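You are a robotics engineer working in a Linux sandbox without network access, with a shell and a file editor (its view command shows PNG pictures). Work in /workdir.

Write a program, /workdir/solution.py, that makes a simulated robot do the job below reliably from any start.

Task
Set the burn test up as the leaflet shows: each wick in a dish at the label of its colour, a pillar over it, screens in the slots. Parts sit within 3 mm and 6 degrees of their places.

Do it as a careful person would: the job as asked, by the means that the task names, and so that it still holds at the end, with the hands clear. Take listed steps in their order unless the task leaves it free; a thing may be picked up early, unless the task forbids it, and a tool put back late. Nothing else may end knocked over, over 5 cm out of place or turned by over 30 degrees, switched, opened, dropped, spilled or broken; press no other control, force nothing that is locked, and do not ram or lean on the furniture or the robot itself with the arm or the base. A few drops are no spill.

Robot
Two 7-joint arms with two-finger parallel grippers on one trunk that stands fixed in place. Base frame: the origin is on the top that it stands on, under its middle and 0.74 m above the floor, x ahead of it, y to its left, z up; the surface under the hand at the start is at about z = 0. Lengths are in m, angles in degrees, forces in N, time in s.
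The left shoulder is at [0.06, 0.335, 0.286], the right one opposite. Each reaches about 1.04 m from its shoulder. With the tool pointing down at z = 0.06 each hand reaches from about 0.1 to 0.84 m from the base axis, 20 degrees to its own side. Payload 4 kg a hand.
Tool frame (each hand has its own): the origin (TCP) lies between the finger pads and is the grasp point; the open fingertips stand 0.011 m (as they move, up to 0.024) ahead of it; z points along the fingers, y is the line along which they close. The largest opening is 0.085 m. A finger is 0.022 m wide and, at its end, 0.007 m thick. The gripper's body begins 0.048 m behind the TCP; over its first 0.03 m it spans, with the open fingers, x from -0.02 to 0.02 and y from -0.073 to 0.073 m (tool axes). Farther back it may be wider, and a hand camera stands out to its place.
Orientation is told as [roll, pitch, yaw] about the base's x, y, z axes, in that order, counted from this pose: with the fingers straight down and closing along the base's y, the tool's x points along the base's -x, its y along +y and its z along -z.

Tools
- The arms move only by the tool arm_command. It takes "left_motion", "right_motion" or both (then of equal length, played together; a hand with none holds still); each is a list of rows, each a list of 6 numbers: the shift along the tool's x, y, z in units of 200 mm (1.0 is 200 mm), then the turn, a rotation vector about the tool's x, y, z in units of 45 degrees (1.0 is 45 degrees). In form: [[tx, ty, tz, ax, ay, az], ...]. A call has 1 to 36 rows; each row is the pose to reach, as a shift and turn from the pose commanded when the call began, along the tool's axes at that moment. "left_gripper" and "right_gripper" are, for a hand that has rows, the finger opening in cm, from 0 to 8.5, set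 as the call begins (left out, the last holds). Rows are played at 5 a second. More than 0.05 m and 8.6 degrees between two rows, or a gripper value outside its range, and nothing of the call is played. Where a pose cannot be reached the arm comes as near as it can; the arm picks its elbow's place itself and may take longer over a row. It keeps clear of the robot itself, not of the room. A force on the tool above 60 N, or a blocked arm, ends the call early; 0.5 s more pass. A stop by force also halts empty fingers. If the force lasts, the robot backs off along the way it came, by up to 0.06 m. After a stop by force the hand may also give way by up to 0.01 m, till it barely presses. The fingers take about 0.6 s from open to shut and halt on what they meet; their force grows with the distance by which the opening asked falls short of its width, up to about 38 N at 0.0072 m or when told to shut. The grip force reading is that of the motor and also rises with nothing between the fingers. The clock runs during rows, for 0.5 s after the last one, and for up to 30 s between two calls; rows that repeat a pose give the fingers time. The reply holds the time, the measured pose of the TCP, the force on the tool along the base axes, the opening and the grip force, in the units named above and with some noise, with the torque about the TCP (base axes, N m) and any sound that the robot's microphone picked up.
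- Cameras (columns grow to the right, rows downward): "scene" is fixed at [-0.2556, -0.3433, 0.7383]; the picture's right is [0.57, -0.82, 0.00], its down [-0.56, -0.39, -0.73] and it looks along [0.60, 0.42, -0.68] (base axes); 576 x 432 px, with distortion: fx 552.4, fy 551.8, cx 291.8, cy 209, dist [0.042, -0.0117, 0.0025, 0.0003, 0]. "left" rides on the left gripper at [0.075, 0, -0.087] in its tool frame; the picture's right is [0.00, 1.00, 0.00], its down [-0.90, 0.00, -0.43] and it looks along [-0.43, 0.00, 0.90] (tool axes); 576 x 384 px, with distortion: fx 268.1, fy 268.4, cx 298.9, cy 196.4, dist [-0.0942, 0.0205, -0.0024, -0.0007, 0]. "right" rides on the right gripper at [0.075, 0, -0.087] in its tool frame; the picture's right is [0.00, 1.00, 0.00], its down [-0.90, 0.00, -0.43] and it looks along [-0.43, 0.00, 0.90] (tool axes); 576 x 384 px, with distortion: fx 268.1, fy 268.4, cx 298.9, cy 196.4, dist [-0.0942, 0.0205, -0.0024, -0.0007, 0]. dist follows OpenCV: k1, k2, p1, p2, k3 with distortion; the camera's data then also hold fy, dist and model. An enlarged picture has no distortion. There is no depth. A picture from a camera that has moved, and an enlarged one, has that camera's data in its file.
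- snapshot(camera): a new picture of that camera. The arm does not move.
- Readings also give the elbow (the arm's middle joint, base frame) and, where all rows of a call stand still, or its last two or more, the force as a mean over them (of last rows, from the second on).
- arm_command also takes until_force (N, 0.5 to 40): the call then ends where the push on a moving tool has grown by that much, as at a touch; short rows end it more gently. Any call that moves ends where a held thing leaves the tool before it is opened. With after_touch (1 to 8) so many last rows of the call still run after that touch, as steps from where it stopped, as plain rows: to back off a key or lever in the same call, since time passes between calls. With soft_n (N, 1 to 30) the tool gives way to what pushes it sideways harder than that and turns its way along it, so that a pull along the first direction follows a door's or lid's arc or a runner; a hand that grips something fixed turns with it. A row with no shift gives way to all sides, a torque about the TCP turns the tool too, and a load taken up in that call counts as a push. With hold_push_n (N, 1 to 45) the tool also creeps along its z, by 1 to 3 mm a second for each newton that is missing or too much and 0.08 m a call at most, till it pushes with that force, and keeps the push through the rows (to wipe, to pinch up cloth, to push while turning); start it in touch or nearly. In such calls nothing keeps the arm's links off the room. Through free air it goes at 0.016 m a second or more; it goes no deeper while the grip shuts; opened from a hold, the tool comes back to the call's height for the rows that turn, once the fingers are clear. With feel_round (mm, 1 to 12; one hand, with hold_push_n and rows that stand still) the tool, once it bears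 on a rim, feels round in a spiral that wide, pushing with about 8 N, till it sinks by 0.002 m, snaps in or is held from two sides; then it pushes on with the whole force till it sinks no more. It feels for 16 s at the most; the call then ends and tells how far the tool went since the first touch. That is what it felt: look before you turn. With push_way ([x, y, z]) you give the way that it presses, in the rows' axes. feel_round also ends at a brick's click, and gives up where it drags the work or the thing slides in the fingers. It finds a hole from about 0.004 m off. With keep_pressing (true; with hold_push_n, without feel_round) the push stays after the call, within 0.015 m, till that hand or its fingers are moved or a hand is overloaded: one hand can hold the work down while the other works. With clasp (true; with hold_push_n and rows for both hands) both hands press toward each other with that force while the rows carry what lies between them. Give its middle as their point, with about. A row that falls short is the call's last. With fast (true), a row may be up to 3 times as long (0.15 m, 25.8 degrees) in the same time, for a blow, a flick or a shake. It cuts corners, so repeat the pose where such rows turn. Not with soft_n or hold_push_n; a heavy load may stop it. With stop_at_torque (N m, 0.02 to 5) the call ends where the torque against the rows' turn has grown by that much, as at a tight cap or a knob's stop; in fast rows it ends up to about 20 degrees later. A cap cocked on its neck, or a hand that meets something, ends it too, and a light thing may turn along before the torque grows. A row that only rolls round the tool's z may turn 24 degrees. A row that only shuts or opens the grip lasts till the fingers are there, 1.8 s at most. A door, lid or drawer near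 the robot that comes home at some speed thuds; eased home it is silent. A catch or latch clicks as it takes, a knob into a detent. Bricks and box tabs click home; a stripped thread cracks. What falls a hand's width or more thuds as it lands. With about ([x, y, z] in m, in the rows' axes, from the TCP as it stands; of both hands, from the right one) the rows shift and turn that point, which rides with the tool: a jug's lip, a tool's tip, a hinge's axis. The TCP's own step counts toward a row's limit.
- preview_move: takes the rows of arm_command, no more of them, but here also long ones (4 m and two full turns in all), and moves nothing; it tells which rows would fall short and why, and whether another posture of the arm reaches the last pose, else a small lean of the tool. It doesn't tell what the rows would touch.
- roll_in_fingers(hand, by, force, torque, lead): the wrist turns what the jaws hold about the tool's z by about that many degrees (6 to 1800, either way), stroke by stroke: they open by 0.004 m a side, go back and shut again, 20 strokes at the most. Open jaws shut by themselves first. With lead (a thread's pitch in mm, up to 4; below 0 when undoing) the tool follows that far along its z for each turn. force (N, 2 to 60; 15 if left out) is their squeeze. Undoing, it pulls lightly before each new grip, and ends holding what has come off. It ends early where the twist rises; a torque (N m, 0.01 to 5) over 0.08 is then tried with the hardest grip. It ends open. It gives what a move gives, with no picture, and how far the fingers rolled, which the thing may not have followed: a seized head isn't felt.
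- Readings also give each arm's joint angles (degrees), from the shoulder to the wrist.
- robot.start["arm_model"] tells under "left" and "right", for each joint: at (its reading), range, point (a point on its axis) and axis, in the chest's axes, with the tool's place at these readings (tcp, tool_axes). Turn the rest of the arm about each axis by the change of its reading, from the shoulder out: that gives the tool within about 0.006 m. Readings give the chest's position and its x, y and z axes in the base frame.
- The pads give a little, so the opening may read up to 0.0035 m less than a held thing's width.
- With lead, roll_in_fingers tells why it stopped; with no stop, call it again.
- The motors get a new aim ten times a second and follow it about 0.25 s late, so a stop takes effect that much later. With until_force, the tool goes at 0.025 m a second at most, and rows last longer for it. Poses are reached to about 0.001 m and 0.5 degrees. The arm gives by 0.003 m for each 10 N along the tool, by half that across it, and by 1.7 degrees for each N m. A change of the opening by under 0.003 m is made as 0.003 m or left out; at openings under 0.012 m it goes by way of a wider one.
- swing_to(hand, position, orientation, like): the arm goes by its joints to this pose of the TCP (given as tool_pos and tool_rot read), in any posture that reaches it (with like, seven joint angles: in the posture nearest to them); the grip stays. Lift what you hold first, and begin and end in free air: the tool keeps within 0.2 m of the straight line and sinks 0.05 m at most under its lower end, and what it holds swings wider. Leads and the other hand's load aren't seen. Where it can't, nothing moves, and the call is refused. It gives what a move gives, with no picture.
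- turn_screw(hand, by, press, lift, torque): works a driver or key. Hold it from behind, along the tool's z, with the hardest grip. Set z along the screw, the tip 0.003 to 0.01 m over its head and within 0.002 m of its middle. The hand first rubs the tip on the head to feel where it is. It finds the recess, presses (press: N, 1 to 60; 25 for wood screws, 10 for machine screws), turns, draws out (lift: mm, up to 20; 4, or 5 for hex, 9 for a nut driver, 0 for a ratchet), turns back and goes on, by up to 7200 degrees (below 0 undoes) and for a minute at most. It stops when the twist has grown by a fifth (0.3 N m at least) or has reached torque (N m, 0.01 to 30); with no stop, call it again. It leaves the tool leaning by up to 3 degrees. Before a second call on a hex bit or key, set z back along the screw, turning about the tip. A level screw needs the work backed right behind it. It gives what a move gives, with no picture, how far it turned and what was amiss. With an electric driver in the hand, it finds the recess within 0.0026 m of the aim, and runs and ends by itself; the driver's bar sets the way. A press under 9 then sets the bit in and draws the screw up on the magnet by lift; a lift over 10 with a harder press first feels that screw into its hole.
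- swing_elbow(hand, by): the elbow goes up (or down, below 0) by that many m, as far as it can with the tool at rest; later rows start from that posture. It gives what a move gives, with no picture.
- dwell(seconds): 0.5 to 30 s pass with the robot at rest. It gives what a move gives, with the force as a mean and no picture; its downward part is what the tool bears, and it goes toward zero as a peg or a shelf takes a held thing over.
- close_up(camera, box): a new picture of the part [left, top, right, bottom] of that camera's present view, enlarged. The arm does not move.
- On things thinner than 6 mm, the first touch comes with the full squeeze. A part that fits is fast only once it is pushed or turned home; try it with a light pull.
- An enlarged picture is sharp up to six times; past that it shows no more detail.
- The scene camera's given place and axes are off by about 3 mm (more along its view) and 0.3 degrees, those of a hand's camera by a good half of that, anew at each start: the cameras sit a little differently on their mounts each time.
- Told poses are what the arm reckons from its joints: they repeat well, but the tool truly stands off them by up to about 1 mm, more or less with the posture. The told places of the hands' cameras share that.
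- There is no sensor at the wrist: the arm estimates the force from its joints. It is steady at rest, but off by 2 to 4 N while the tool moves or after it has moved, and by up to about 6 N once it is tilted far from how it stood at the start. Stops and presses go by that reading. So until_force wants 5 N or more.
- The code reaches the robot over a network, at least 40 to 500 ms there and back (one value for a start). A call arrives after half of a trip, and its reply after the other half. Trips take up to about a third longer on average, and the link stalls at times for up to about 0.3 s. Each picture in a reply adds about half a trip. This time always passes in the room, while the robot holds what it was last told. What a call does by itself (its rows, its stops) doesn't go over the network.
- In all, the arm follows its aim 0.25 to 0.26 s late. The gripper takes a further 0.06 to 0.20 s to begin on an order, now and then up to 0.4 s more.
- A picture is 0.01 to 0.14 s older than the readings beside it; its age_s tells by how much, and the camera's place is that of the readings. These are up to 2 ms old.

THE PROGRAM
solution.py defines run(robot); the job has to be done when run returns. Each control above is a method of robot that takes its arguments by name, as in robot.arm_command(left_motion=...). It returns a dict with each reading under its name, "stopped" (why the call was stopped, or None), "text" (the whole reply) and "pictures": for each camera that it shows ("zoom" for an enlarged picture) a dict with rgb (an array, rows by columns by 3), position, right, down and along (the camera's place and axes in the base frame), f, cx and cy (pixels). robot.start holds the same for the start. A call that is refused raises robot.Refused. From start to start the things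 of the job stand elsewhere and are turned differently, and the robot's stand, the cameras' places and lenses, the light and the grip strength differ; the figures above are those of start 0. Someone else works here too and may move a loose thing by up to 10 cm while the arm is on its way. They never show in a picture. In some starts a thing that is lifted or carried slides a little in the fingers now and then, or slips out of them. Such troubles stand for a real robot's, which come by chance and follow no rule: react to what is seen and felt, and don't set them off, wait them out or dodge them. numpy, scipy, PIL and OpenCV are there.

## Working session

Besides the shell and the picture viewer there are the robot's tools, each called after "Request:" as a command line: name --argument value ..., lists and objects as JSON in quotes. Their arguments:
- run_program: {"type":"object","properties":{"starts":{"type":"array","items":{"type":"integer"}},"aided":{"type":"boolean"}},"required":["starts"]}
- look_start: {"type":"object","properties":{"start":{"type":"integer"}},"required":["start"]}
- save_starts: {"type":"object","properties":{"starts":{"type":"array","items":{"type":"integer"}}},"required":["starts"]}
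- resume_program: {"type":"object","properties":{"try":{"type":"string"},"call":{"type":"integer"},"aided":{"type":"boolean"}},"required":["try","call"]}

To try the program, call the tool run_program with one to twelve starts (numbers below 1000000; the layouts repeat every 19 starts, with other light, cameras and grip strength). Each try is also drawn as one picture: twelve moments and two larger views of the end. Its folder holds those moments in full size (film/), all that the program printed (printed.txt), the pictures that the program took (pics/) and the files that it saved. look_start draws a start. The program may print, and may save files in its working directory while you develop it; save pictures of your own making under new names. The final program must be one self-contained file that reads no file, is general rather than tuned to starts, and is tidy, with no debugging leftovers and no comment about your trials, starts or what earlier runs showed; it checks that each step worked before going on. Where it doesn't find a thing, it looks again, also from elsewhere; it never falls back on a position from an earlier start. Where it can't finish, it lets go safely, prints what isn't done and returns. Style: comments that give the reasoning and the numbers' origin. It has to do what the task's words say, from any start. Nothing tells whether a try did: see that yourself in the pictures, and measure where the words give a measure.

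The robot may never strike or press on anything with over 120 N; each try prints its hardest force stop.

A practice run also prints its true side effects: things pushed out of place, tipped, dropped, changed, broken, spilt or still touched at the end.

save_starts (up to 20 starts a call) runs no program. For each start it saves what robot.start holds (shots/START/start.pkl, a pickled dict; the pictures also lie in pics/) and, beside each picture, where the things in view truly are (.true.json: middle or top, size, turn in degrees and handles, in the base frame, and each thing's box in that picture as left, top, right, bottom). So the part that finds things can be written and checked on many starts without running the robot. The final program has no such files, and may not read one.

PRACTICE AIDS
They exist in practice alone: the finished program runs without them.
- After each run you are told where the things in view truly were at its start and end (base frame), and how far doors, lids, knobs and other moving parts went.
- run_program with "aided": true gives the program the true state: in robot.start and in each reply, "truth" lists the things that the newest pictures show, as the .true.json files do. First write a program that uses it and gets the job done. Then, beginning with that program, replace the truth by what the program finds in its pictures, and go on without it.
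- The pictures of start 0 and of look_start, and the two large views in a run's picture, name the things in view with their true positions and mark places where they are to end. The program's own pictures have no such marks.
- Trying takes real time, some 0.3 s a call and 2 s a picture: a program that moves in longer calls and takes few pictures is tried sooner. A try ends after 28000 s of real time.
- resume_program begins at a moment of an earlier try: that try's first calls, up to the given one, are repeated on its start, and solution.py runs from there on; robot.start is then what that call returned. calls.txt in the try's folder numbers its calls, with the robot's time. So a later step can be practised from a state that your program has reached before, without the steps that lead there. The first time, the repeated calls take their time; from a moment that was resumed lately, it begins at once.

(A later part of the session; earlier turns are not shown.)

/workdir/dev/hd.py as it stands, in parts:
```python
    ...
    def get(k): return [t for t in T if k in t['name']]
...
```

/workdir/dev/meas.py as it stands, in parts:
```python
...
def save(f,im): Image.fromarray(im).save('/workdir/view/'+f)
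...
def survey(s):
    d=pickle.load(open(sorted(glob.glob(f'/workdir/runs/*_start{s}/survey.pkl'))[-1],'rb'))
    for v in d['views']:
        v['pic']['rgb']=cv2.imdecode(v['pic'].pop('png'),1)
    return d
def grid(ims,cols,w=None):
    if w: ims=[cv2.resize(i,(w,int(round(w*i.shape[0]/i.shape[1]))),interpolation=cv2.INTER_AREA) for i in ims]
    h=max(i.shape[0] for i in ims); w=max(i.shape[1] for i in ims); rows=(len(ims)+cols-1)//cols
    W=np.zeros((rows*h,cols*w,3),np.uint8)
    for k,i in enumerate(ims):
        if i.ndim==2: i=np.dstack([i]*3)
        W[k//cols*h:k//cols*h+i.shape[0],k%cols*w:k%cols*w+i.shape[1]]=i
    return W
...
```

View /workdir/view/a.png

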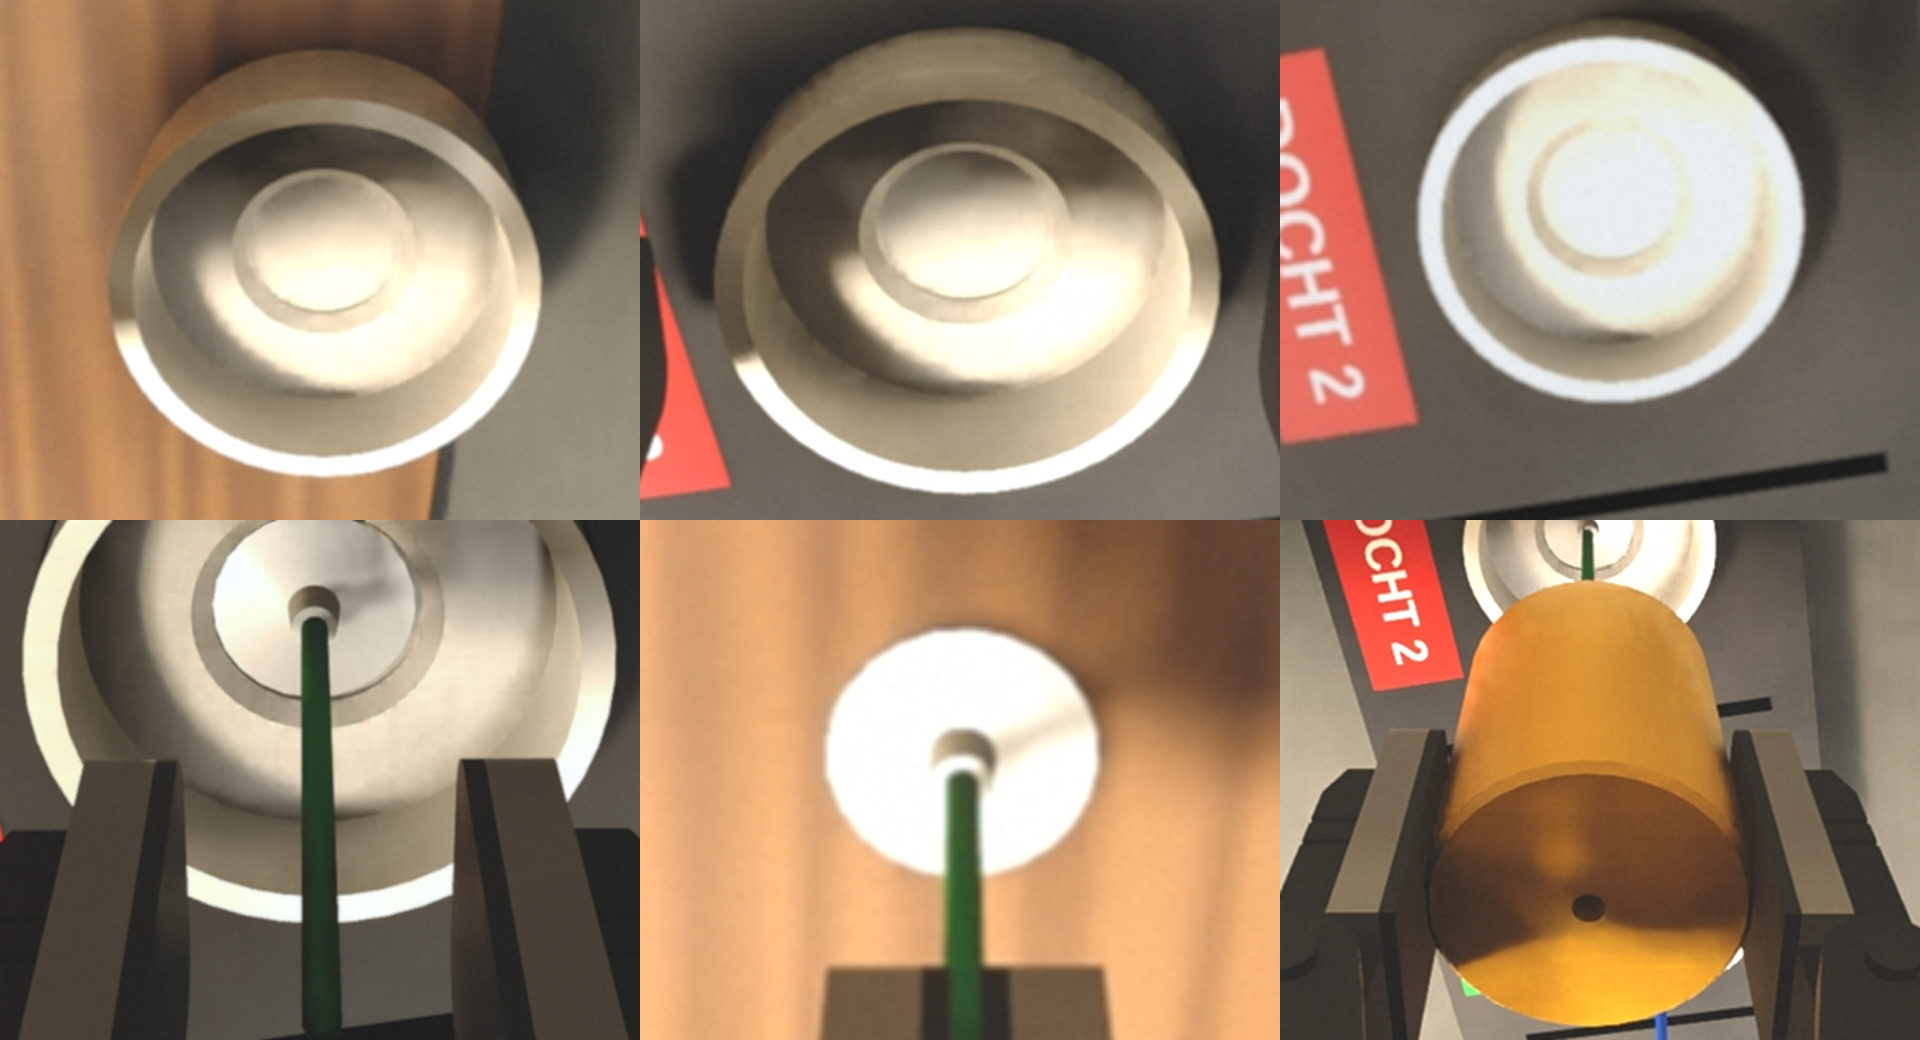

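```bash
mkdir -p /workdir/src && cd /workdir && cat > src/a_head.py <<'E'
"""Sets up the wick burn test: dishes, wicks, pillars and screens go onto the slab in that order.

The hand cameras survey the table, and every part is located by fitting its outline to the
pictures. For each part a grasp is chosen that the arm can reach, clear of everything else, both
where the part lies and at its place; so lying and leaning parts are stood up on the way. The held
part and the slab are measured in one picture just before the part is set down by touch.

Lengths are in m and angles in degrees. A pose is a 4 x 4 matrix in the base frame. The frame of
a part has its origin in the middle of its foot and its z up its axis.
"""
from dataclasses import dataclass, field

import cv2
import numpy as np
from scipy.spatial.transform import Rotation

MM = 1e-3
UP = np.array([0.0, 0.0, 1.0])
HANDS = ("left", "right")

# ---------------------------------------------------------------------------------------------
# The things of the job. Sizes were measured in enlarged pictures, depths by touch.
# ---------------------------------------------------------------------------------------------
# The slab's frame lies on the table under its middle: x along the row of recesses, labels at -y.
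SLAB_HALF = np.array([140, 55]) * MM
SLAB_TOP = 24 * MM
RECESS_X, RECESS_Y, RECESS_R = np.array([-100, 0, 100]) * MM, 8 * MM, 27.5 * MM
LABEL_Y, LABEL_HALF = -39 * MM, np.array([30, 11]) * MM
SLOT_X, SLOT_Y, SLOT_HALF = np.array([-50, 50]) * MM, 4 * MM, np.array([2, 40.5]) * MM
BOARD_TOP = 9 * MM

# Half the width (the radius of the round ones) and the height of each kind of part.
HALF = {"dish": 27 * MM, "wick": 10 * MM, "pillar": 19 * MM, "screen": 40 * MM}
HEIGHT = {"dish": 20 * MM, "wick": 68 * MM, "pillar": 52 * MM, "screen": 95 * MM}
# How high its foot stands when it is in its place: the recess is 9 mm deep, the seat for the
# wick's tab lies 4 mm and the dish's floor 7 mm over the dish's foot, and the slot is 15 mm deep.
SEATED = {"dish": 15 * MM, "wick": 19 * MM, "pillar": 22 * MM, "screen": 9 * MM}
DISH_BORE, STEM_R, SCREEN_HALF_THICK = 24 * MM, 1.35 * MM, 1.5 * MM

# Colours as weights on the logarithms of R, G and B. They sum to zero, so exposure and shade cancel.
HUES = {"red": np.array([1.0, -1.0, 0.0]), "green": np.array([-0.7, 1.0, -0.3]),
        "blue": np.array([-0.8, -0.2, 1.0])}
YELLOW = np.array([0.0, 1.0, -1.0])


@dataclass(eq=False)
class Part:
    kind: str
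    pose: np.ndarray
    colour: str = ""

    @property
    def name(self):
        return f"{self.colour} {self.kind}".strip()

    @property
    def middle(self):
        return place(self.pose, UP * HEIGHT[self.kind] / 2)


# ---------------------------------------------------------------------------------------------
# Geometry
# ---------------------------------------------------------------------------------------------
def unit(v):
    return v / np.maximum(np.linalg.norm(v, axis=-1, keepdims=True), 1e-12)


def pose_of(position=(0, 0, 0), turn=np.eye(3)):
    pose = np.eye(4)
    pose[:3, :3], pose[:3, 3] = turn, position
    return pose


def about(axis, degrees):
    """The rotation matrix for a turn about the x, y or z axis."""
    return Rotation.from_euler(axis, degrees, degrees=True).as_matrix()


def place(pose, points):
    return points @ pose[:3, :3].T + pose[:3, 3]


def inverse(pose):
    return pose_of(-pose[:3, :3].T @ pose[:3, 3], pose[:3, :3].T)


def shifted(pose, shift):
    return pose_of(pose[:3, 3] + shift, pose[:3, :3])


def twisted(pose, twist, pivot):
    """The pose turned by the rotation vector twist[3:] about pivot, then shifted by twist[:3]."""
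    turn = Rotation.from_rotvec(twist[3:]).as_matrix()
    return pose_of(pivot + twist[:3] - turn @ pivot, turn) @ pose


def least_turn(a, b):
    """The smallest rotation that takes direction a to direction b."""
    return Rotation.align_vectors([b], [a])[0].as_matrix()


def angle_between(a, b):
    return np.degrees(np.arccos(np.clip(np.sum(unit(a) * unit(b), axis=-1), -1, 1)))


def tilt_of(pose):
    return angle_between(pose[:3, 2], UP)


def turn_between(a, b):
    """The angle between the orientations of two poses."""
    return np.degrees(Rotation.from_matrix(a[:3, :3].T @ b[:3, :3]).magnitude())


def gap_between(a, b):
    return np.linalg.norm(a - b, axis=-1)


def corners(low, high):
    return np.stack(np.meshgrid(*zip(low, high), indexing="ij"), -1).reshape(-1, 3)


# ---------------------------------------------------------------------------------------------
# The hand, as boxes in the tool frame (measured in pictures of the other hand)
# ---------------------------------------------------------------------------------------------
PAD_HALF = 11 * MM
TOOL_DOWN = np.diag([-1.0, 1.0, -1.0])  # the tool's axes at roll, pitch and yaw 0


def tip_of(gap):
    """How far the fingertips stand ahead of the TCP: they swing on a 57 mm link, which gives the
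    stated 11 mm when open and 24 mm when shut."""
    return 24.2 * MM - 57 * MM * (1 - np.sqrt(1 - ((gap / 2 - 6 * MM) / (57 * MM)) ** 2))


def finger_boxes(shut, wide):
    """The room that pads, finger backs, knuckles and links take between two openings."""
    inner, outer, tip, back = shut / 2 / MM, wide / 2 / MM, tip_of(shut) / MM, tip_of(wide) / MM
    boxes = np.array([[[-11, inner, back - 38], [11, outer + 7, tip]],
                      [[-8, inner + 7, back - 44], [8, outer + 13, tip - 6]],
                      [[-14, inner, back - 58], [14, outer + 32, tip - 42]],
                      [[-20, 0, -85], [20, 67, tip - 58]]]) * MM
    mirrored = boxes.copy()
    mirrored[:, :, 1] = -boxes[:, ::-1, 1]
    return np.concatenate([boxes, mirrored])


# Palm, body, cable box, camera and the vision module behind it.
BODY_BOXES = np.array([[[-20, -42, -100], [20, 42, -48]], [[-38, -38, -150], [38, 38, -95]],
                       [[-56, -14, -125], [-29, 14, -82]], [[30, -15, -135], [100, 15, -82]],
                       [[35, -47, -175], [82, 47, -135]]]) * MM
E
cat > src/b_fit.py <<'E'


# ---------------------------------------------------------------------------------------------
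# Pictures, and outlines fitted to them
# ---------------------------------------------------------------------------------------------
class View:
    """An enlarged (so undistorted) picture of a hand camera."""

    def __init__(self, picture, hand, tool, gap, mount):
        self.hand, self.tool, self.mount = hand, tool, mount
        self.f, self.centre = picture["f"], np.array([picture["cx"], picture["cy"]])
        axes = np.column_stack([picture[key] for key in ("right", "down", "along")])
        self.told = pose_of(picture["position"], Rotation.from_matrix(axes).as_matrix())
        # The offset of 15 grey levels keeps the grain of dark areas from growing in the logarithm.
        self.log = cv2.GaussianBlur(np.log(picture["rgb"].astype(np.float32) + 15), (0, 0), 0.8)
        self.size = np.array(self.log.shape[1::-1])
        self.clear = np.ones(self.log.shape[:2], np.uint8)
        for low, high in finger_boxes(gap, gap)[[0, 1, 2, 4, 5, 6]]:
            self.cover(self.clear, place(tool, corners(low - 0.5 * MM, high + 0.5 * MM)))

    @property
    def camera(self):
        """The told pose, corrected by the hand's mount error (shared by all views of that hand)."""
        return self.told @ self.mount

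    def project(self, points):
        local = place(inverse(self.camera), points)
        depth = np.maximum(local[..., 2:], 0.01)
        return self.f * local[..., :2] / depth + self.centre, depth[..., 0]

    def ray(self, pixel):
        return unit(self.camera[:3, :3] @ np.append((pixel - self.centre) / self.f, 1))

    def cover(self, mask, points):
        """Blanks the convex hull of these points in a mask."""
        cv2.fillConvexPoly(mask, cv2.convexHull(np.rint(self.project(points)[0]).astype(np.int32)), 0)

    def read(self, image, pixels):
        """Bilinear samples of an image at a 2-D array of pixels; zero outside of it."""
        return cv2.remap(image, pixels.astype(np.float32), None, cv2.INTER_LINEAR)

    def shows(self, pixels, mask=None):
        inside = np.all((pixels > 3) & (pixels < self.size - 4), axis=-1)
        u, v = np.moveaxis(np.clip(np.rint(pixels), 0, self.size - 1).astype(int), -1, 0)
        return inside & ((self.clear if mask is None else mask)[v, u] > 0)


# An outline is an array of samples [point, direction of the edge, hue], made for an eye in the
# thing's frame. With a hue, only a fall of that hue toward the edge's right counts as an edge.
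def line(a, b, count, hue=(0, 0, 0)):
    a, b = np.asarray(a, float), np.asarray(b, float)
    points = a + (np.arange(count)[:, None] + 0.5) / count * (b - a)
    return np.hstack([points, np.tile(np.append(unit(b - a), hue), (count, 1))])


def ring(radius, z, count):
    angle = (np.arange(count) + 0.5) * 2 * np.pi / count
    cos, sin, zero = np.cos(angle), np.sin(angle), np.zeros(count)
    return np.column_stack([radius * cos, radius * sin, zero + z, -sin, cos] + [zero] * 4)


def rectangle(x, y, half, z, pitch, hue=(0, 0, 0)):
    ends = [np.array([x + i * half[0], y + j * half[1], z]) for i, j in ((-1, -1), (1, -1), (1, 1), (-1, 1))]
    return np.vstack([line(a, b, max(2, int(gap_between(a, b) / pitch)), hue)
                      for a, b in zip(ends, ends[1:] + ends[:1])])


def flanks(radius, low, high, eye, count, hue=(0, 0, 0)):
    """The two straight edges of a cylinder's silhouette."""
    toward = unit(eye * [1, 1, 0])
    cos = min(radius / max(np.hypot(*eye[:2]), 1e-6), 1)
    ahead, side = radius * cos * toward, radius * np.sqrt(1 - cos ** 2) * np.cross(UP, toward)
    return np.vstack([line(ahead + side + low * UP, ahead + side + high * UP, count, hue),
                      line(ahead - side + high * UP, ahead - side + low * UP, count, hue)])


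def facing(samples, eye):
    """Those samples of a ring at which the cylinder's wall faces the eye."""
    return samples[np.sum((eye - samples[:, :3])[:, :2] * samples[:, :2], axis=1) > 0]


def dish_outline(eye, sunk=0.0):
    radius, top = HALF["dish"], HEIGHT["dish"]
    if eye[2] < top:
        return np.vstack([ring(radius, 0, 48), facing(ring(radius, top, 48), eye)])
    # The floor's rim and the conical seat show where the line of sight clears the wall.
    inner = np.vstack([ring(DISH_BORE, 7 * MM, 24), ring(12.5 * MM, 7 * MM, 24)])
    sight = eye - inner[:, :3]
    at_rim = inner[:, :2] + sight[:, :2] * (top - inner[:, 2:3]) / sight[:, 2:]
    return np.vstack([ring(radius, top, 48), ring(DISH_BORE, top, 48), facing(ring(radius, sunk, 40), eye),
                      inner[np.linalg.norm(at_rim, axis=1) < DISH_BORE - MM]])


def pillar_outline(eye):
    """The foot has a funnel 16 mm wide, the top a chamfer of 1 mm and the 3.8 mm bore."""
    radius, top = HALF["pillar"], HEIGHT["pillar"]
    foot, shoulder = ring(radius, 0, 40), ring(radius, top - MM, 40)
    samples = [flanks(radius, 3 * MM, top - 3 * MM, eye, 16)] if np.hypot(*eye[:2]) > 2 * radius else []
    samples += [foot, ring(8 * MM, 0, 16)] if eye[2] < 0 else [facing(foot, eye)]
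    samples += [shoulder, ring(1.9 * MM, top, 12)] if eye[2] > top else [facing(shoulder, eye)]
    return np.vstack(samples)


def wick_outline(eye, colour):
    """The tab, the coloured stem above its 6.5 mm collar, and the stem's two ends."""
    hue, top, collar = HUES[colour], HEIGHT["wick"], 6.5 * MM
    toward = unit(eye * [1, 1, 0])
    side = 0.5 * STEM_R * np.cross(UP, toward)
    # Of each round end the picture shows the half that sticks out farthest.
    tip = top * UP - STEM_R * toward * (1 if eye[2] > top else -1)
    root = collar * UP + STEM_R * toward
    return np.vstack([ring(HALF["wick"], 0.8 * MM, 32), flanks(STEM_R, 9 * MM, top - MM, eye, 24, hue),
                      line(tip + side, tip - side, 4, hue), line(root - side, root + side, 2, hue)])


def screen_outline(eye):
    """The edges of the plate that belong to a face which is turned to the eye."""
    half, middle = np.array([HALF["screen"], SCREEN_HALF_THICK, HEIGHT["screen"] / 2]), UP * HEIGHT["screen"] / 2
    samples = []
    for along, count in ((0, 24), (1, 4), (2, 14)):
        i, j = np.delete(np.arange(3), along)
        for a, b in ((-1, -1), (-1, 1), (1, -1), (1, 1)):
            if a * (eye - middle)[i] > half[i] or b * (eye - middle)[j] > half[j]:
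                signs = np.zeros((2, 3))
                signs[:, i], signs[:, j], signs[:, along] = a, b, (-0.9, 0.9) if along != 1 else (-0.6, 0.6)
                samples.append(line(*(middle + signs * half), count))
    return np.vstack(samples)


def slab_outline(labels):
    samples = [rectangle(0, 0, SLAB_HALF, SLAB_TOP, 10 * MM)]
    samples += [rectangle(x, SLOT_Y, SLOT_HALF, SLAB_TOP, 5 * MM) for x in SLOT_X]
    samples += [rectangle(x, LABEL_Y, LABEL_HALF, SLAB_TOP, 3 * MM, HUES[colour])
                for x, colour in zip(RECESS_X, labels)]
    samples = np.vstack(samples)
    return lambda eye: samples


def outline_of(part):
    if part.kind == "wick":
        return lambda eye: wick_outline(eye, part.colour)
    return {"dish": dish_outline, "pillar": pillar_outline, "screen": screen_outline}[part.kind]


PEAKS = 5  # edges kept for each sample
FAINT_EDGE = 0.03  # change of log colour per pixel that counts half; the grain gives about 0.01


@dataclass
class Edges:
    """What the pictures show across each visible sample of an outline. Offsets are in m at the
    sample's depth; a small motion of the sample changes them by its part along the normal."""
    points: np.ndarray
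    normals: np.ndarray
    offsets: np.ndarray
    weights: np.ndarray
    blur: np.ndarray
    tinted: np.ndarray

    @staticmethod
    def join(many):
        return Edges(*(np.concatenate(field_) for field_ in zip(*(vars(e).values() for e in many))))

    def slopes(self, pivot):
        """How the offsets depend on a twist about the pivot."""
        return np.hstack([self.normals, np.cross(self.points - pivot, self.normals)])

    def support(self):
        """For each sample, how well an edge backs it where it now lies (0 to 1)."""
        return np.max(self.weights * np.exp(-0.5 * (self.offsets / self.blur[:, None]) ** 2), axis=1)


def find_edges(outline, pose, view, span, hidden_by=()):
    """Searches a view for edges up to span to both sides of the outline."""
    camera, mask = view.camera, view.clear.copy()
    for points in hidden_by:
        view.cover(mask, points)
    samples = outline(place(inverse(pose), camera[:3, 3]))
    samples = samples[view.shows(view.project(place(pose, samples[:, :3]))[0], mask)]
    points, hues = place(pose, samples[:, :3]), samples[:, 6:]
    if not len(points):
        return Edges(points, points, np.zeros((0, PEAKS)), np.zeros((0, PEAKS)), np.zeros(0), np.zeros(0, bool))
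    pixels, depth = view.project(points)
    normals = unit(np.cross(points - camera[:3, 3], samples[:, 3:6] @ pose[:3, :3].T))
    across = normals @ camera[:3, :2]
    pixel = depth / view.f * np.linalg.norm(across, axis=1)
    reach = int(np.clip(span / np.median(pixel), 5, 80)) + 2
    steps = np.arange(-reach, reach + 1)
    profile = pixels[:, None] + steps[:, None] * unit(across)[:, None]
    colours = view.read(view.log, profile)
    fall = (colours[:, :-2] - colours[:, 2:]) / 2
    grey = fall.mean(axis=2)
    # Without a hue any change counts; one of colour counts more than one of shade.
    plain = np.sqrt(grey ** 2 + 2 * np.sum((fall - grey[..., None]) ** 2, axis=2))
    tinted = hues.any(axis=1)
    strength = np.where(tinted[:, None], np.einsum("msc,mc->ms", fall, hues), plain)
    before, here, after = strength[:, :-2], strength[:, 1:-1], strength[:, 2:]
    peaks = np.where((here > before) & (here >= after) & view.shows(profile[:, 2:-2], mask), np.maximum(here, 0), 0)
    exact = steps[2:-2] + np.clip(0.5 * (after - before) / np.maximum(2 * here - before - after, 1e-6), -0.5, 0.5)
    best = np.argsort(-peaks, axis=1)[:, :PEAKS]
    peaks, exact = np.take_along_axis(peaks, best, 1), np.take_along_axis(exact, best, 1)
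    # The told poses of the camera are good to about 0.3 mm from one view to the next.
    return Edges(points, normals, exact * pixel[:, None], peaks ** 2 / (peaks ** 2 + FAINT_EDGE ** 2),
                 np.hypot(0.8 * pixel, 0.3 * MM), tinted)


def settle(edges, slopes, prior, starts, span):
    """The step that lays the samples on their edges, in units of the expected spread.

    Each start is drawn to the nearest strong edges within a window that narrows from span down to
    the blur (so outliers drop out); the start that ends with most support wins. prior is the way
    that has been gone already, which costs its square."""
    # Neighbouring samples share their errors, so each one counts as a quarter of a measurement.
    scaled = slopes / (2 * edges.blur[:, None])
    products = (scaled[:, :, None] * scaled[:, None, :]).reshape(len(scaled), -1)
    steps, size = starts, len(prior)
    for share in (0.3, 0.2, 0.12, 0.06, 0, 0):
        misses = edges.offsets - (steps @ slopes.T)[..., None]
        pulls = edges.weights * np.exp(-0.5 * (misses / np.maximum(share * span, edges.blur)[:, None]) ** 2)
        best = pulls.argmax(axis=2)[..., None]
        miss, pull = np.take_along_axis(misses, best, 2)[..., 0], np.take_along_axis(pulls, best, 2)[..., 0]
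        normal = (pull @ products).reshape(-1, size, size) + np.eye(size)
        slope = (pull * miss / (2 * edges.blur)) @ scaled - (prior + steps)
        steps = steps + np.linalg.solve(normal, slope[..., None])[..., 0]
    return steps[np.argmax(pull.sum(axis=1) - np.sum((prior + steps) ** 2, axis=1))]


def fit(outline, pose, views, spread, pivot, axes=np.eye(3), hidden_by=()):
    """Fits an outline to the views. spread gives the expected error along (mm) and about (degrees)
    the axes through the pivot. Returns the pose and the edges that are found there."""
    spread = np.append(np.multiply(spread[:3], MM), np.radians(spread[3:]))
    basis = np.kron(np.eye(2), axes) * spread
    size = np.max(gap_between(place(pose, outline(UP)[:, :3]), pivot))
    span = 2.5 * np.hypot(spread[:3].max(), 0.7 * size * spread[3:].max())
    way, random = np.zeros(6), np.random.default_rng(0)
    for share, count in ((1, 48), (0.4, 12), (0.1, 1)):
        edges = Edges.join([find_edges(outline, pose, view, share * span, hidden_by) for view in views])
        if len(edges.points) < 12:
            return pose, edges
        starts = share * random.standard_normal((count, 6)) * (np.arange(count) > 0)[:, None]
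        step = settle(edges, edges.slopes(pivot) @ basis, way, starts, share * span / 2)
        twist = basis @ step
        pose, pivot, way = twisted(pose, twist, pivot), pivot + twist[:3], way + step
    return pose, Edges.join([find_edges(outline, pose, view, 0, hidden_by) for view in views])


def score_of(edges):
    """The share of an outline that the pictures back."""
    return edges.support().mean() if len(edges.points) >= 12 else 0.0


def calibrate(views, outline, slab):
    """Corrects the mount of one hand's camera (told to about 2 mm and 0.2 degrees) from views of
    the slab at several turns of the wrist, and returns the slab's pose as that hand sees it."""
    mount, way = views[0].mount, np.zeros(9)
    spread = np.append(np.array([2, 2, 2, 5, 5]) * MM, np.radians([0.2, 0.2, 0.2, 2]))
    for span in np.array([10, 6, 3, 1, 0]) * MM:
        found, slopes = [], []
        for view in views:
            edges, camera = find_edges(outline, slab, view, span), view.camera
            by_camera = -edges.slopes(camera[:3, 3]) @ np.kron(np.eye(2), camera[:3, :3])
            by_slab = edges.slopes(slab[:3, 3])
            found.append(edges)
            slopes.append(np.hstack([by_camera[:, :3], by_slab[:, :2], by_camera[:, 3:], by_slab[:, 5:]]))
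        step = settle(Edges.join(found), np.vstack(slopes) * spread, way, np.zeros((1, 9)), span)
        way, change = way + step, step * spread
        mount[:] = mount @ pose_of(change[:3], Rotation.from_rotvec(change[5:8]).as_matrix())
        slab = twisted(slab, np.array([*change[3:5], 0, 0, 0, change[8]]), slab[:3, 3])
    return slab
E
cat > dev/tv.py <<'E'
# offline helpers on top of src
import glob,time,sys
exec(open('/workdir/dev/meas.py').read())
for f in sorted(glob.glob('/workdir/src/[a-c]_*.py')): exec(compile(open(f).read(),f,'exec'))
def toolpose(v): return pose_of(v['pos'],Rotation.from_euler('xyz',v['rot'],degrees=True).as_matrix()@TOOL_DOWN)
def mkviews(d,mounts=None):
    mounts=mounts or {h:np.eye(4) for h in HANDS}; out=[]
    for v in d['views']:
        w=View(v['pic'],v['hand'],toolpose(v),v['gap'],mounts[v['hand']]); w.tag=v['tag']; w.rgb=v['pic']['rgb']; w.truth=v.get('truth'); w.gap=v['gap']; out.append(w)
    return out,mounts
def trueslab(T):
    t=[t for t in T if 'slab' in t['name']][0]; return pose_of([*t['centre'][:2],0],about('z',t['yaw']))
def yaw(P): return np.degrees(np.arctan2(P[1,0],P[0,0]))
def draw(view,outline,pose,im=None,k=1,hidden_by=()):
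    im=cv2.resize(view.rgb,None,fx=k,fy=k,interpolation=cv2.INTER_CUBIC) if im is None else im
    e=find_edges(outline,pose,view,0,hidden_by)
    if len(e.points):
        for p,s in zip(view.project(e.points)[0],e.support()): cv2.circle(im,tuple(np.rint(((p+0.5)*k-0.5)*8).astype(int)),8,(0,255,255) if s>0.5 else (255,0,255),-1,cv2.LINE_AA,3)
    return im
LAB=('red','green','blue')
E
cat > /tmp/a.py <<'E'
exec(open('dev/tv.py').read())
for s in range(19):
    d=survey(s); V,M=mkviews(d); S=trueslab(d['truth']); o=slab_outline(LAB); r=[]; t=time.time()
    for h in HANDS:
        vs=[v for v in V if v.hand==h and v.tag in('cal','wide')]
        P=calibrate(vs,o,shifted(S,[0.002,-0.002,0]))
        sc=[score_of(find_edges(o,P,v,0)) for v in vs if v.tag=='cal']
        per=[(fit(o,P,[v],[1,1,0.01,0.01,0.01,0.5],P[:3,3])[0]-P)[:2,3]*1000 for v in vs if v.tag=='cal']
        r.append('%s d=%s yaw%.2f m=%s %s sc=%.2f res %.2f'%(h[0],((P-S)[:2,3]*1000).round(1),(yaw(P)-yaw(S)+180)%360-180,(M[h][:3,3]*1000).round(1),Rotation.from_matrix(M[h][:3,:3]).as_rotvec(degrees=True).round(2),min(sc),np.abs(per).max()))
    print(s,*r,round(time.time()-t,1))
    if s==0: save('a.png',grid([draw(v,o,P,k=1.5) for v in vs[-4:]],2))
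E
python3 /tmp/a.py
```

```text
0 l d=[0.1 0.5] yaw0.14 m=[ 0.  -1.6 -0.5] [-0.04  0.04  0.05] sc=0.75 res 0.03 r d=[-0.  -0.1] yaw0.11 m=[ 0.6 -0.9 -2.2] [0.   0.07 0.  ] sc=0.70 res 0.14 0.2
1 l d=[ 0.5 -1. ] yaw0.27 m=[-1.7 -0.2  2.1] [-0.03  0.16  0.09] sc=0.77 res 0.06 r d=[-0.8 -0.6] yaw0.45 m=[ 0.4 -0.9 -1.2] [0.11 0.02 0.17] sc=0.70 res 0.07 0.2
2 l d=[-0.  0.] yaw0.14 m=[ 0.8  0.2 -4.1] [ 0.01 -0.03  0.02] sc=0.72 res 0.16 r d=[-0. -0.] yaw0.17 m=[-1.2  1.2 -1.6] [-0.05 -0.05  0.02] sc=0.81 res 0.08 0.2
3 l d=[0.4 0.6] yaw0.04 m=[ 1.  -1.8 -0.2] [-0.07  0.26  0.15] sc=0.78 res 0.05 r d=[-0.3 -0.3] yaw0.07 m=[1.7 0.6 0.4] [-0.13  0.   -0.05] sc=0.71 res 0.10 0.2
4 l d=[1. 1.] yaw-0.31 m=[-0.6  1.9 -2.7] [0.19 0.21 0.04] sc=0.72 res 0.12 r d=[0.9 0. ] yaw-0.49 m=[-1.1 -0.5 -2.7] [-0.18  0.03  0.12] sc=0.70 res 0.14 0.2
5 l d=[-0.2 -0.2] yaw-0.47 m=[-0.7  2.   4.1] [-0.06 -0.1   0.37] sc=0.65 res 0.09 r d=[-1.2  0.8] yaw-0.29 m=[ 0.  -0.3 -0.5] [-0.07 -0.11  0.04] sc=0.71 res 0.35 0.2
6 l d=[-1.   0.7] yaw0.27 m=[-0.1 -0.3  0.2] [ 0.24  0.03 -0.2 ] sc=0.81 res 0.08 r d=[0.1 0.3] yaw0.22 m=[1.3 1.2 0.5] [-0.11 -0.09  0.08] sc=0.77 res 0.05 0.2
7 l d=[-0.2  0.5] yaw-0.09 m=[ 1.6  1.2 -1. ] [-0.04  0.03  0.19] sc=0.64 res 0.14 r d=[-0.5  0.4] yaw-0.00 m=[ 0.4  0.8 -0.1] [0.08 0.03 0.17] sc=0.77 res 0.08 0.2
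8 l d=[ 0.3 -0.7] yaw0.11 m=[-0.6 -0.1  5. ] [-0.23  0.17  0.03] sc=0.71 res 0.11 r d=[0.  0.1] yaw0.06 m=[ 3.2 -2.   0.3] [-0.12 -0.15 -0.17] sc=0.62 res 0.19 0.2
9 l d=[ 1.7 -0.7] yaw0.37 m=[-1.  -1.4  1.1] [-0.27  0.1   0.1 ] sc=0.78 res 0.16 r d=[-0. -1.] yaw0.33 m=[ 1.8  0.5 -0.3] [ 0.04 -0.01 -0.  ] sc=0.63 res 0.10 0.2
10 l d=[ 0.  -0.7] yaw0.51 m=[-0.2 -0.9  1.8] [ 0.02 -0.02 -0.17] sc=0.64 res 0.10 r d=[-0.3  0.2] yaw0.47 m=[0.2 1.6 3.5] [-0.01  0.1  -0.22] sc=0.73 res 0.18 0.2
11 l d=[-0.4  0.8] yaw-0.01 m=[-0.8  1.2  1.8] [-0.01  0.04 -0.08] sc=0.83 res 0.10 r d=[ 1.  -0.4] yaw-0.08 m=[0.2 0.1 2.6] [-0.01  0.31  0.06] sc=0.70 res 0.14 0.2
12 l d=[-0.1  0.4] yaw0.20 m=[-1.9  1.1 -0.9] [-0.14  0.1  -0.05] sc=0.79 res 0.04 r d=[0.8 0.3] yaw0.12 m=[-0.5  0.3  2. ] [-0.04  0.03  0.08] sc=0.72 res 0.13 0.2
13 l d=[-0.8 -1.3] yaw-0.19 m=[0.4 0.8 1. ] [ 0.12 -0.26  0.  ] sc=0.80 res 0.11 r d=[-0.1  0.8] yaw0.01 m=[0.3 1.4 0.8] [0.03 0.08 0.24] sc=0.78 res 0.11 0.2
14 l d=[0.2 0.1] yaw0.09 m=[-0.2 -0.7  0.1] [ 0.    0.08 -0.1 ] sc=0.75 res 0.17 r d=[ 1.2 -0.2] yaw0.15 m=[ 0.6  1.5 -0.8] [-0.18 -0.07 -0.25] sc=0.82 res 0.16 0.2
15 l d=[-0.3 -0.1] yaw0.10 m=[1.3 0.6 3.9] [-0.03  0.07 -0.06] sc=0.80 res 0.14 r d=[-0.4 -0.2] yaw0.10 m=[-1.4 -0.8 -1.2] [-0.03  0.09 -0.02] sc=0.69 res 0.15 0.2
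16 l d=[-0.2  0. ] yaw0.40 m=[2.2 0.4 1.3] [-0.22  0.07  0.06] sc=0.77 res 0.10 r d=[-0.3  0.7] yaw0.40 m=[ 0.8  0.7 -1.4] [-0.2  -0.01 -0.06] sc=0.83 res 0.15 0.2
17 l d=[-0.7 -0.4] yaw0.02 m=[1.1 1.4 0. ] [-0.02 -0.05  0.06] sc=0.79 res 0.08 r d=[-0.5  0.3] yaw0.04 m=[ 0.6 -1.  -1.5] [ 0.13 -0.13 -0.05] sc=0.75 res 0.08 0.2
18 l d=[ 0.7 -0.4] yaw0.39 m=[ 1.  -1.5 -2. ] [-0.01  0.   -0.03] sc=0.75 res 0.06 r d=[-0.  -0.3] yaw0.41 m=[1.2 0.1 1.2] [-0.18 -0.01  0.08] sc=0.66 res 0.08 0.2
```

View /workdir/view/a.png

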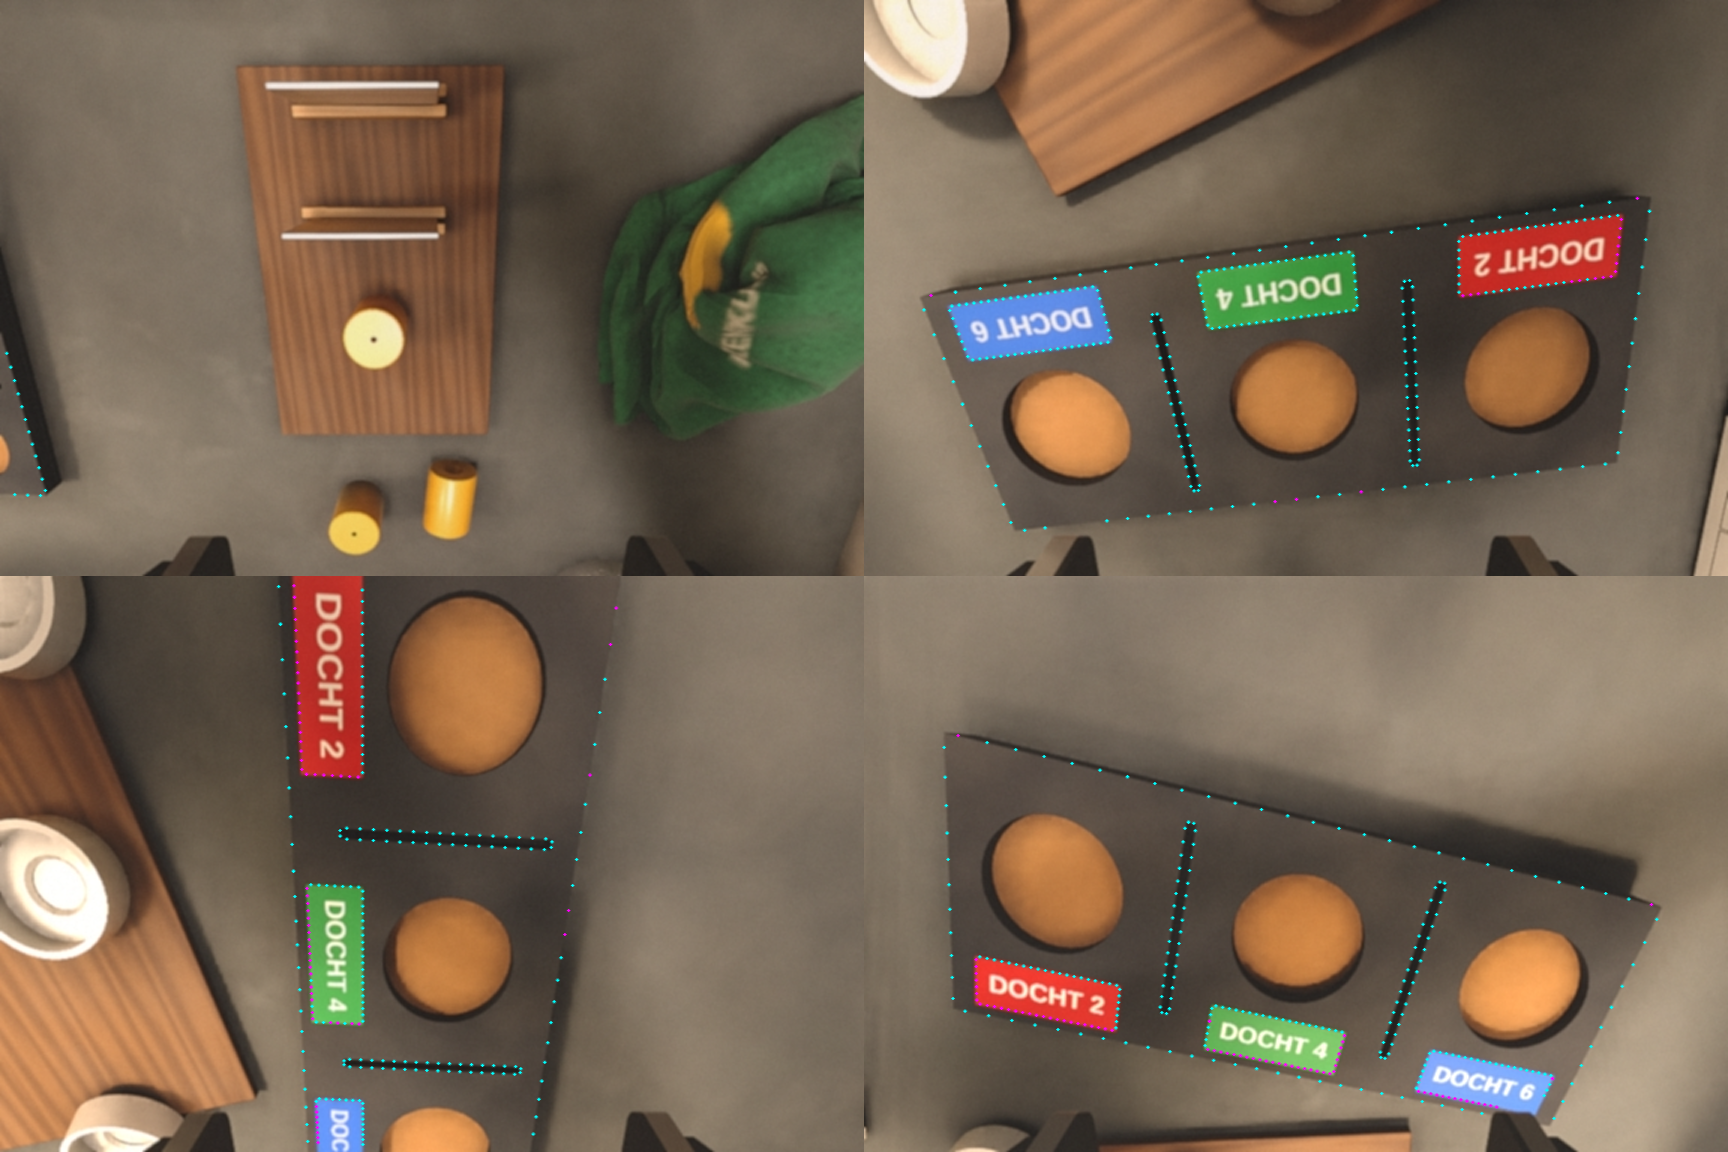

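```bash
cd /workdir && cat > /tmp/a.py <<'E'
exec(open('dev/tv.py').read())
from collections import defaultdict
res=defaultdict(list)
def rs(name,o,P,v,span=0.002):
    e=find_edges(lambda eye:o,P,v,span)
    if not len(e.points): return
    w=e.weights*np.exp(-0.5*(e.offsets/0.001)**2); k=w.argmax(1); i=np.arange(len(k)); ok=w[i,k]>0.3
    # convert to in-plane offset (outward)
    t=np.cross(UP,e.normals); inpl=np.linalg.norm(e.normals[:,:2],axis=1)
    res[name]+=list((e.offsets[i,k]/inpl*1000)[ok])
for s in range(0,19):
    d=survey(s); V,M=mkviews(d); S=trueslab(d['truth']); o=slab_outline(LAB)
    for h in HANDS:
        vs=[v for v in V if v.hand==h and v.tag in('cal','wide')]
        P=calibrate(vs,o,S)
        for v in vs:
            if v.tag!='cal': continue
            items=[('slab',0,0,SLAB_HALF,(0,0,0))]+[('slot%d'%i,x,SLOT_Y,SLOT_HALF,(0,0,0)) for i,x in enumerate(SLOT_X)]+[(c,x,LABEL_Y,LABEL_HALF,HUES[c]) for x,c in zip(RECESS_X,LAB)]+[(c+'_plain',x,LABEL_Y,LABEL_HALF,(0,0,0)) for x,c in zip(RECESS_X,LAB)]
            for n,x,y,half,hue in items:
                ends=[np.array([x+i*half[0],y+j*half[1],SLAB_TOP]) for i,j in ((-1,-1),(1,-1),(1,1),(-1,1))]
                for side,a,b in zip(('-y','+x','+y','-x'),ends,ends[1:]+ends[:1]): rs((n,side),line(a+(b-a)*.2,b-(b-a)*.2,8,hue),P,v)
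            for i,x in enumerate(RECESS_X):
                r=ring(RECESS_R,SLAB_TOP,32); r[:,0]+=x; r[:,1]+=RECESS_Y
                for side,m in (('-y',r[:,1]<RECESS_Y-.02),('+x',r[:,0]>x+.02),('+y',r[:,1]>RECESS_Y+.02),('-x',r[:,0]<x-.02)): rs(('rec%d'%i,side),r[m],P,v)
names=list(dict.fromkeys(k[0] for k in res))
for n in names: print(n,' '.join('%s %.2f(%.2f,%d)'%(sd,np.median(res[n,sd]),np.std(res[n,sd]),len(res[n,sd])) for sd in ('-y','+y','-x','+x')))
E
python3 /tmp/a.py
```

```text
slab -y -0.08(0.21,855) +y -0.09(0.25,850) -x -0.16(0.17,544) +x -0.14(0.20,520)
slot0 -y -0.07(0.18,912) +y -0.09(0.16,912) -x -0.19(0.15,912) +x -0.13(0.26,910)
slot1 -y -0.08(0.14,912) +y -0.08(0.19,912) -x -0.09(0.19,912) +x -0.17(0.14,912)
red -y 0.57(0.26,800) +y 0.43(0.15,826) -x 0.63(0.22,554) +x 0.54(0.17,912)
green -y 0.50(0.23,912) +y 0.47(0.15,912) -x 0.45(0.16,912) +x 0.44(0.17,912)
blue -y 0.49(0.20,782) +y 0.42(0.17,824) -x 0.38(0.14,912) +x 0.53(0.22,586)
red_plain -y 0.44(0.25,800) +y 0.35(0.16,826) -x 0.55(0.22,555) +x 0.41(0.15,912)
green_plain -y 0.28(0.20,912) +y 0.21(0.15,912) -x 0.26(0.16,912) +x 0.27(0.17,912)
blue_plain -y 0.39(0.19,782) +y 0.30(0.17,825) -x 0.27(0.14,912) +x 0.46(0.22,586)
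rec0 -y -0.05(0.28,827) +y -0.09(0.27,836) -x -0.21(0.17,682) +x 0.16(0.28,912)
rec1 -y -0.08(0.25,893) +y -0.08(0.25,899) -x -0.09(0.27,907) +x -0.09(0.32,886)
rec2 -y -0.06(0.27,824) +y -0.10(0.30,809) -x 0.13(0.26,910) +x -0.18(0.18,710)
```

```bash
cd /workdir && python3 - <<'E'
s=open('src/b_fit.py').read()
old=s[s.index("    exact = steps[2:-2] + np.clip"):s.index("    best = np.argsort(-peaks")]
new='''    # A parabola places the peak between pixels. The lens blurs light, not its logarithm, which
    # pushes the peak to the dark side by about its slope times its width squared: take that back.
    bend = np.maximum(2 * here - before - after, 1e-6)
    exact = steps[2:-2] + np.clip((0.5 * (after - before) - BLOOM * grey[:, 1:-1] * here) / bend, -1.5, 1.5)
'''
s=s.replace(old,new).replace("PEAKS = 5 ","BLOOM = 1.0\nPEAKS = 5 ")
open('src/b_fit.py','w').write(s)
E
for k in 0.8 1.4; do sed -e "s/^from collections/BLOOM=$k\nfrom collections/" -e 's/range(0,19)/range(0,19,2)/' /tmp/a.py > /tmp/b.py; echo $k; python3 /tmp/b.py; done
```

```text
0.8
slab -y -0.10(0.22,446) +y -0.09(0.24,452) -x -0.09(0.16,276) +x -0.13(0.20,279)
slot0 -y 0.09(0.14,480) +y 0.13(0.13,480) -x -0.00(0.13,480) +x 0.09(0.24,480)
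slot1 -y 0.11(0.14,480) +y 0.10(0.15,480) -x 0.08(0.21,480) +x 0.01(0.13,480)
red -y 0.38(0.21,413) +y 0.34(0.13,436) -x 0.47(0.20,288) +x 0.38(0.15,480)
green -y 0.30(0.19,480) +y 0.30(0.17,480) -x 0.26(0.17,480) +x 0.27(0.17,480)
blue -y 0.29(0.14,407) +y 0.25(0.17,437) -x 0.22(0.16,480) +x 0.27(0.20,315)
red_plain -y 0.26(0.19,413) +y 0.26(0.14,436) -x 0.39(0.20,288) +x 0.24(0.15,480)
green_plain -y 0.07(0.16,480) +y 0.05(0.14,480) -x 0.06(0.14,480) +x 0.09(0.16,480)
blue_plain -y 0.19(0.15,407) +y 0.10(0.16,437) -x 0.06(0.14,480) +x 0.20(0.19,315)
rec0 -y 0.01(0.27,439) +y 0.01(0.25,444) -x -0.04(0.14,361) +x 0.04(0.28,480)
rec1 -y -0.01(0.25,470) +y 0.02(0.28,474) -x -0.01(0.29,472) +x -0.01(0.32,464)
rec2 -y 0.03(0.25,432) +y -0.03(0.26,420) -x 0.02(0.25,479) +x -0.03(0.17,370)
1.4
slab -y -0.12(0.24,447) +y -0.10(0.26,452) -x -0.04(0.16,276) +x -0.08(0.20,278)
slot0 -y 0.19(0.14,480) +y 0.27(0.14,480) -x 0.13(0.14,480) +x 0.22(0.24,480)
slot1 -y 0.26(0.14,480) +y 0.24(0.14,480) -x 0.22(0.21,480) +x 0.17(0.14,480)
red -y 0.25(0.19,413) +y 0.25(0.15,436) -x 0.34(0.19,288) +x 0.25(0.15,480)
green -y 0.17(0.20,480) +y 0.16(0.20,480) -x 0.14(0.20,480) +x 0.14(0.20,480)
blue -y 0.15(0.14,407) +y 0.12(0.18,437) -x 0.09(0.17,480) +x 0.14(0.19,315)
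red_plain -y 0.13(0.18,413) +y 0.18(0.15,436) -x 0.27(0.19,288) +x 0.10(0.16,480)
green_plain -y -0.07(0.15,480) +y -0.08(0.14,480) -x -0.06(0.13,480) +x -0.05(0.16,480)
blue_plain -y 0.05(0.15,408) +y -0.02(0.16,437) -x -0.09(0.15,480) +x 0.06(0.18,315)
rec0 -y 0.06(0.31,436) +y 0.10(0.28,442) -x 0.09(0.15,361) +x -0.08(0.30,480)
rec1 -y 0.05(0.28,469) +y 0.11(0.31,473) -x 0.06(0.34,469) +x 0.03(0.37,460)
rec2 -y 0.07(0.31,432) +y 0.02(0.28,420) -x -0.08(0.27,479) +x 0.10(0.16,369)
```

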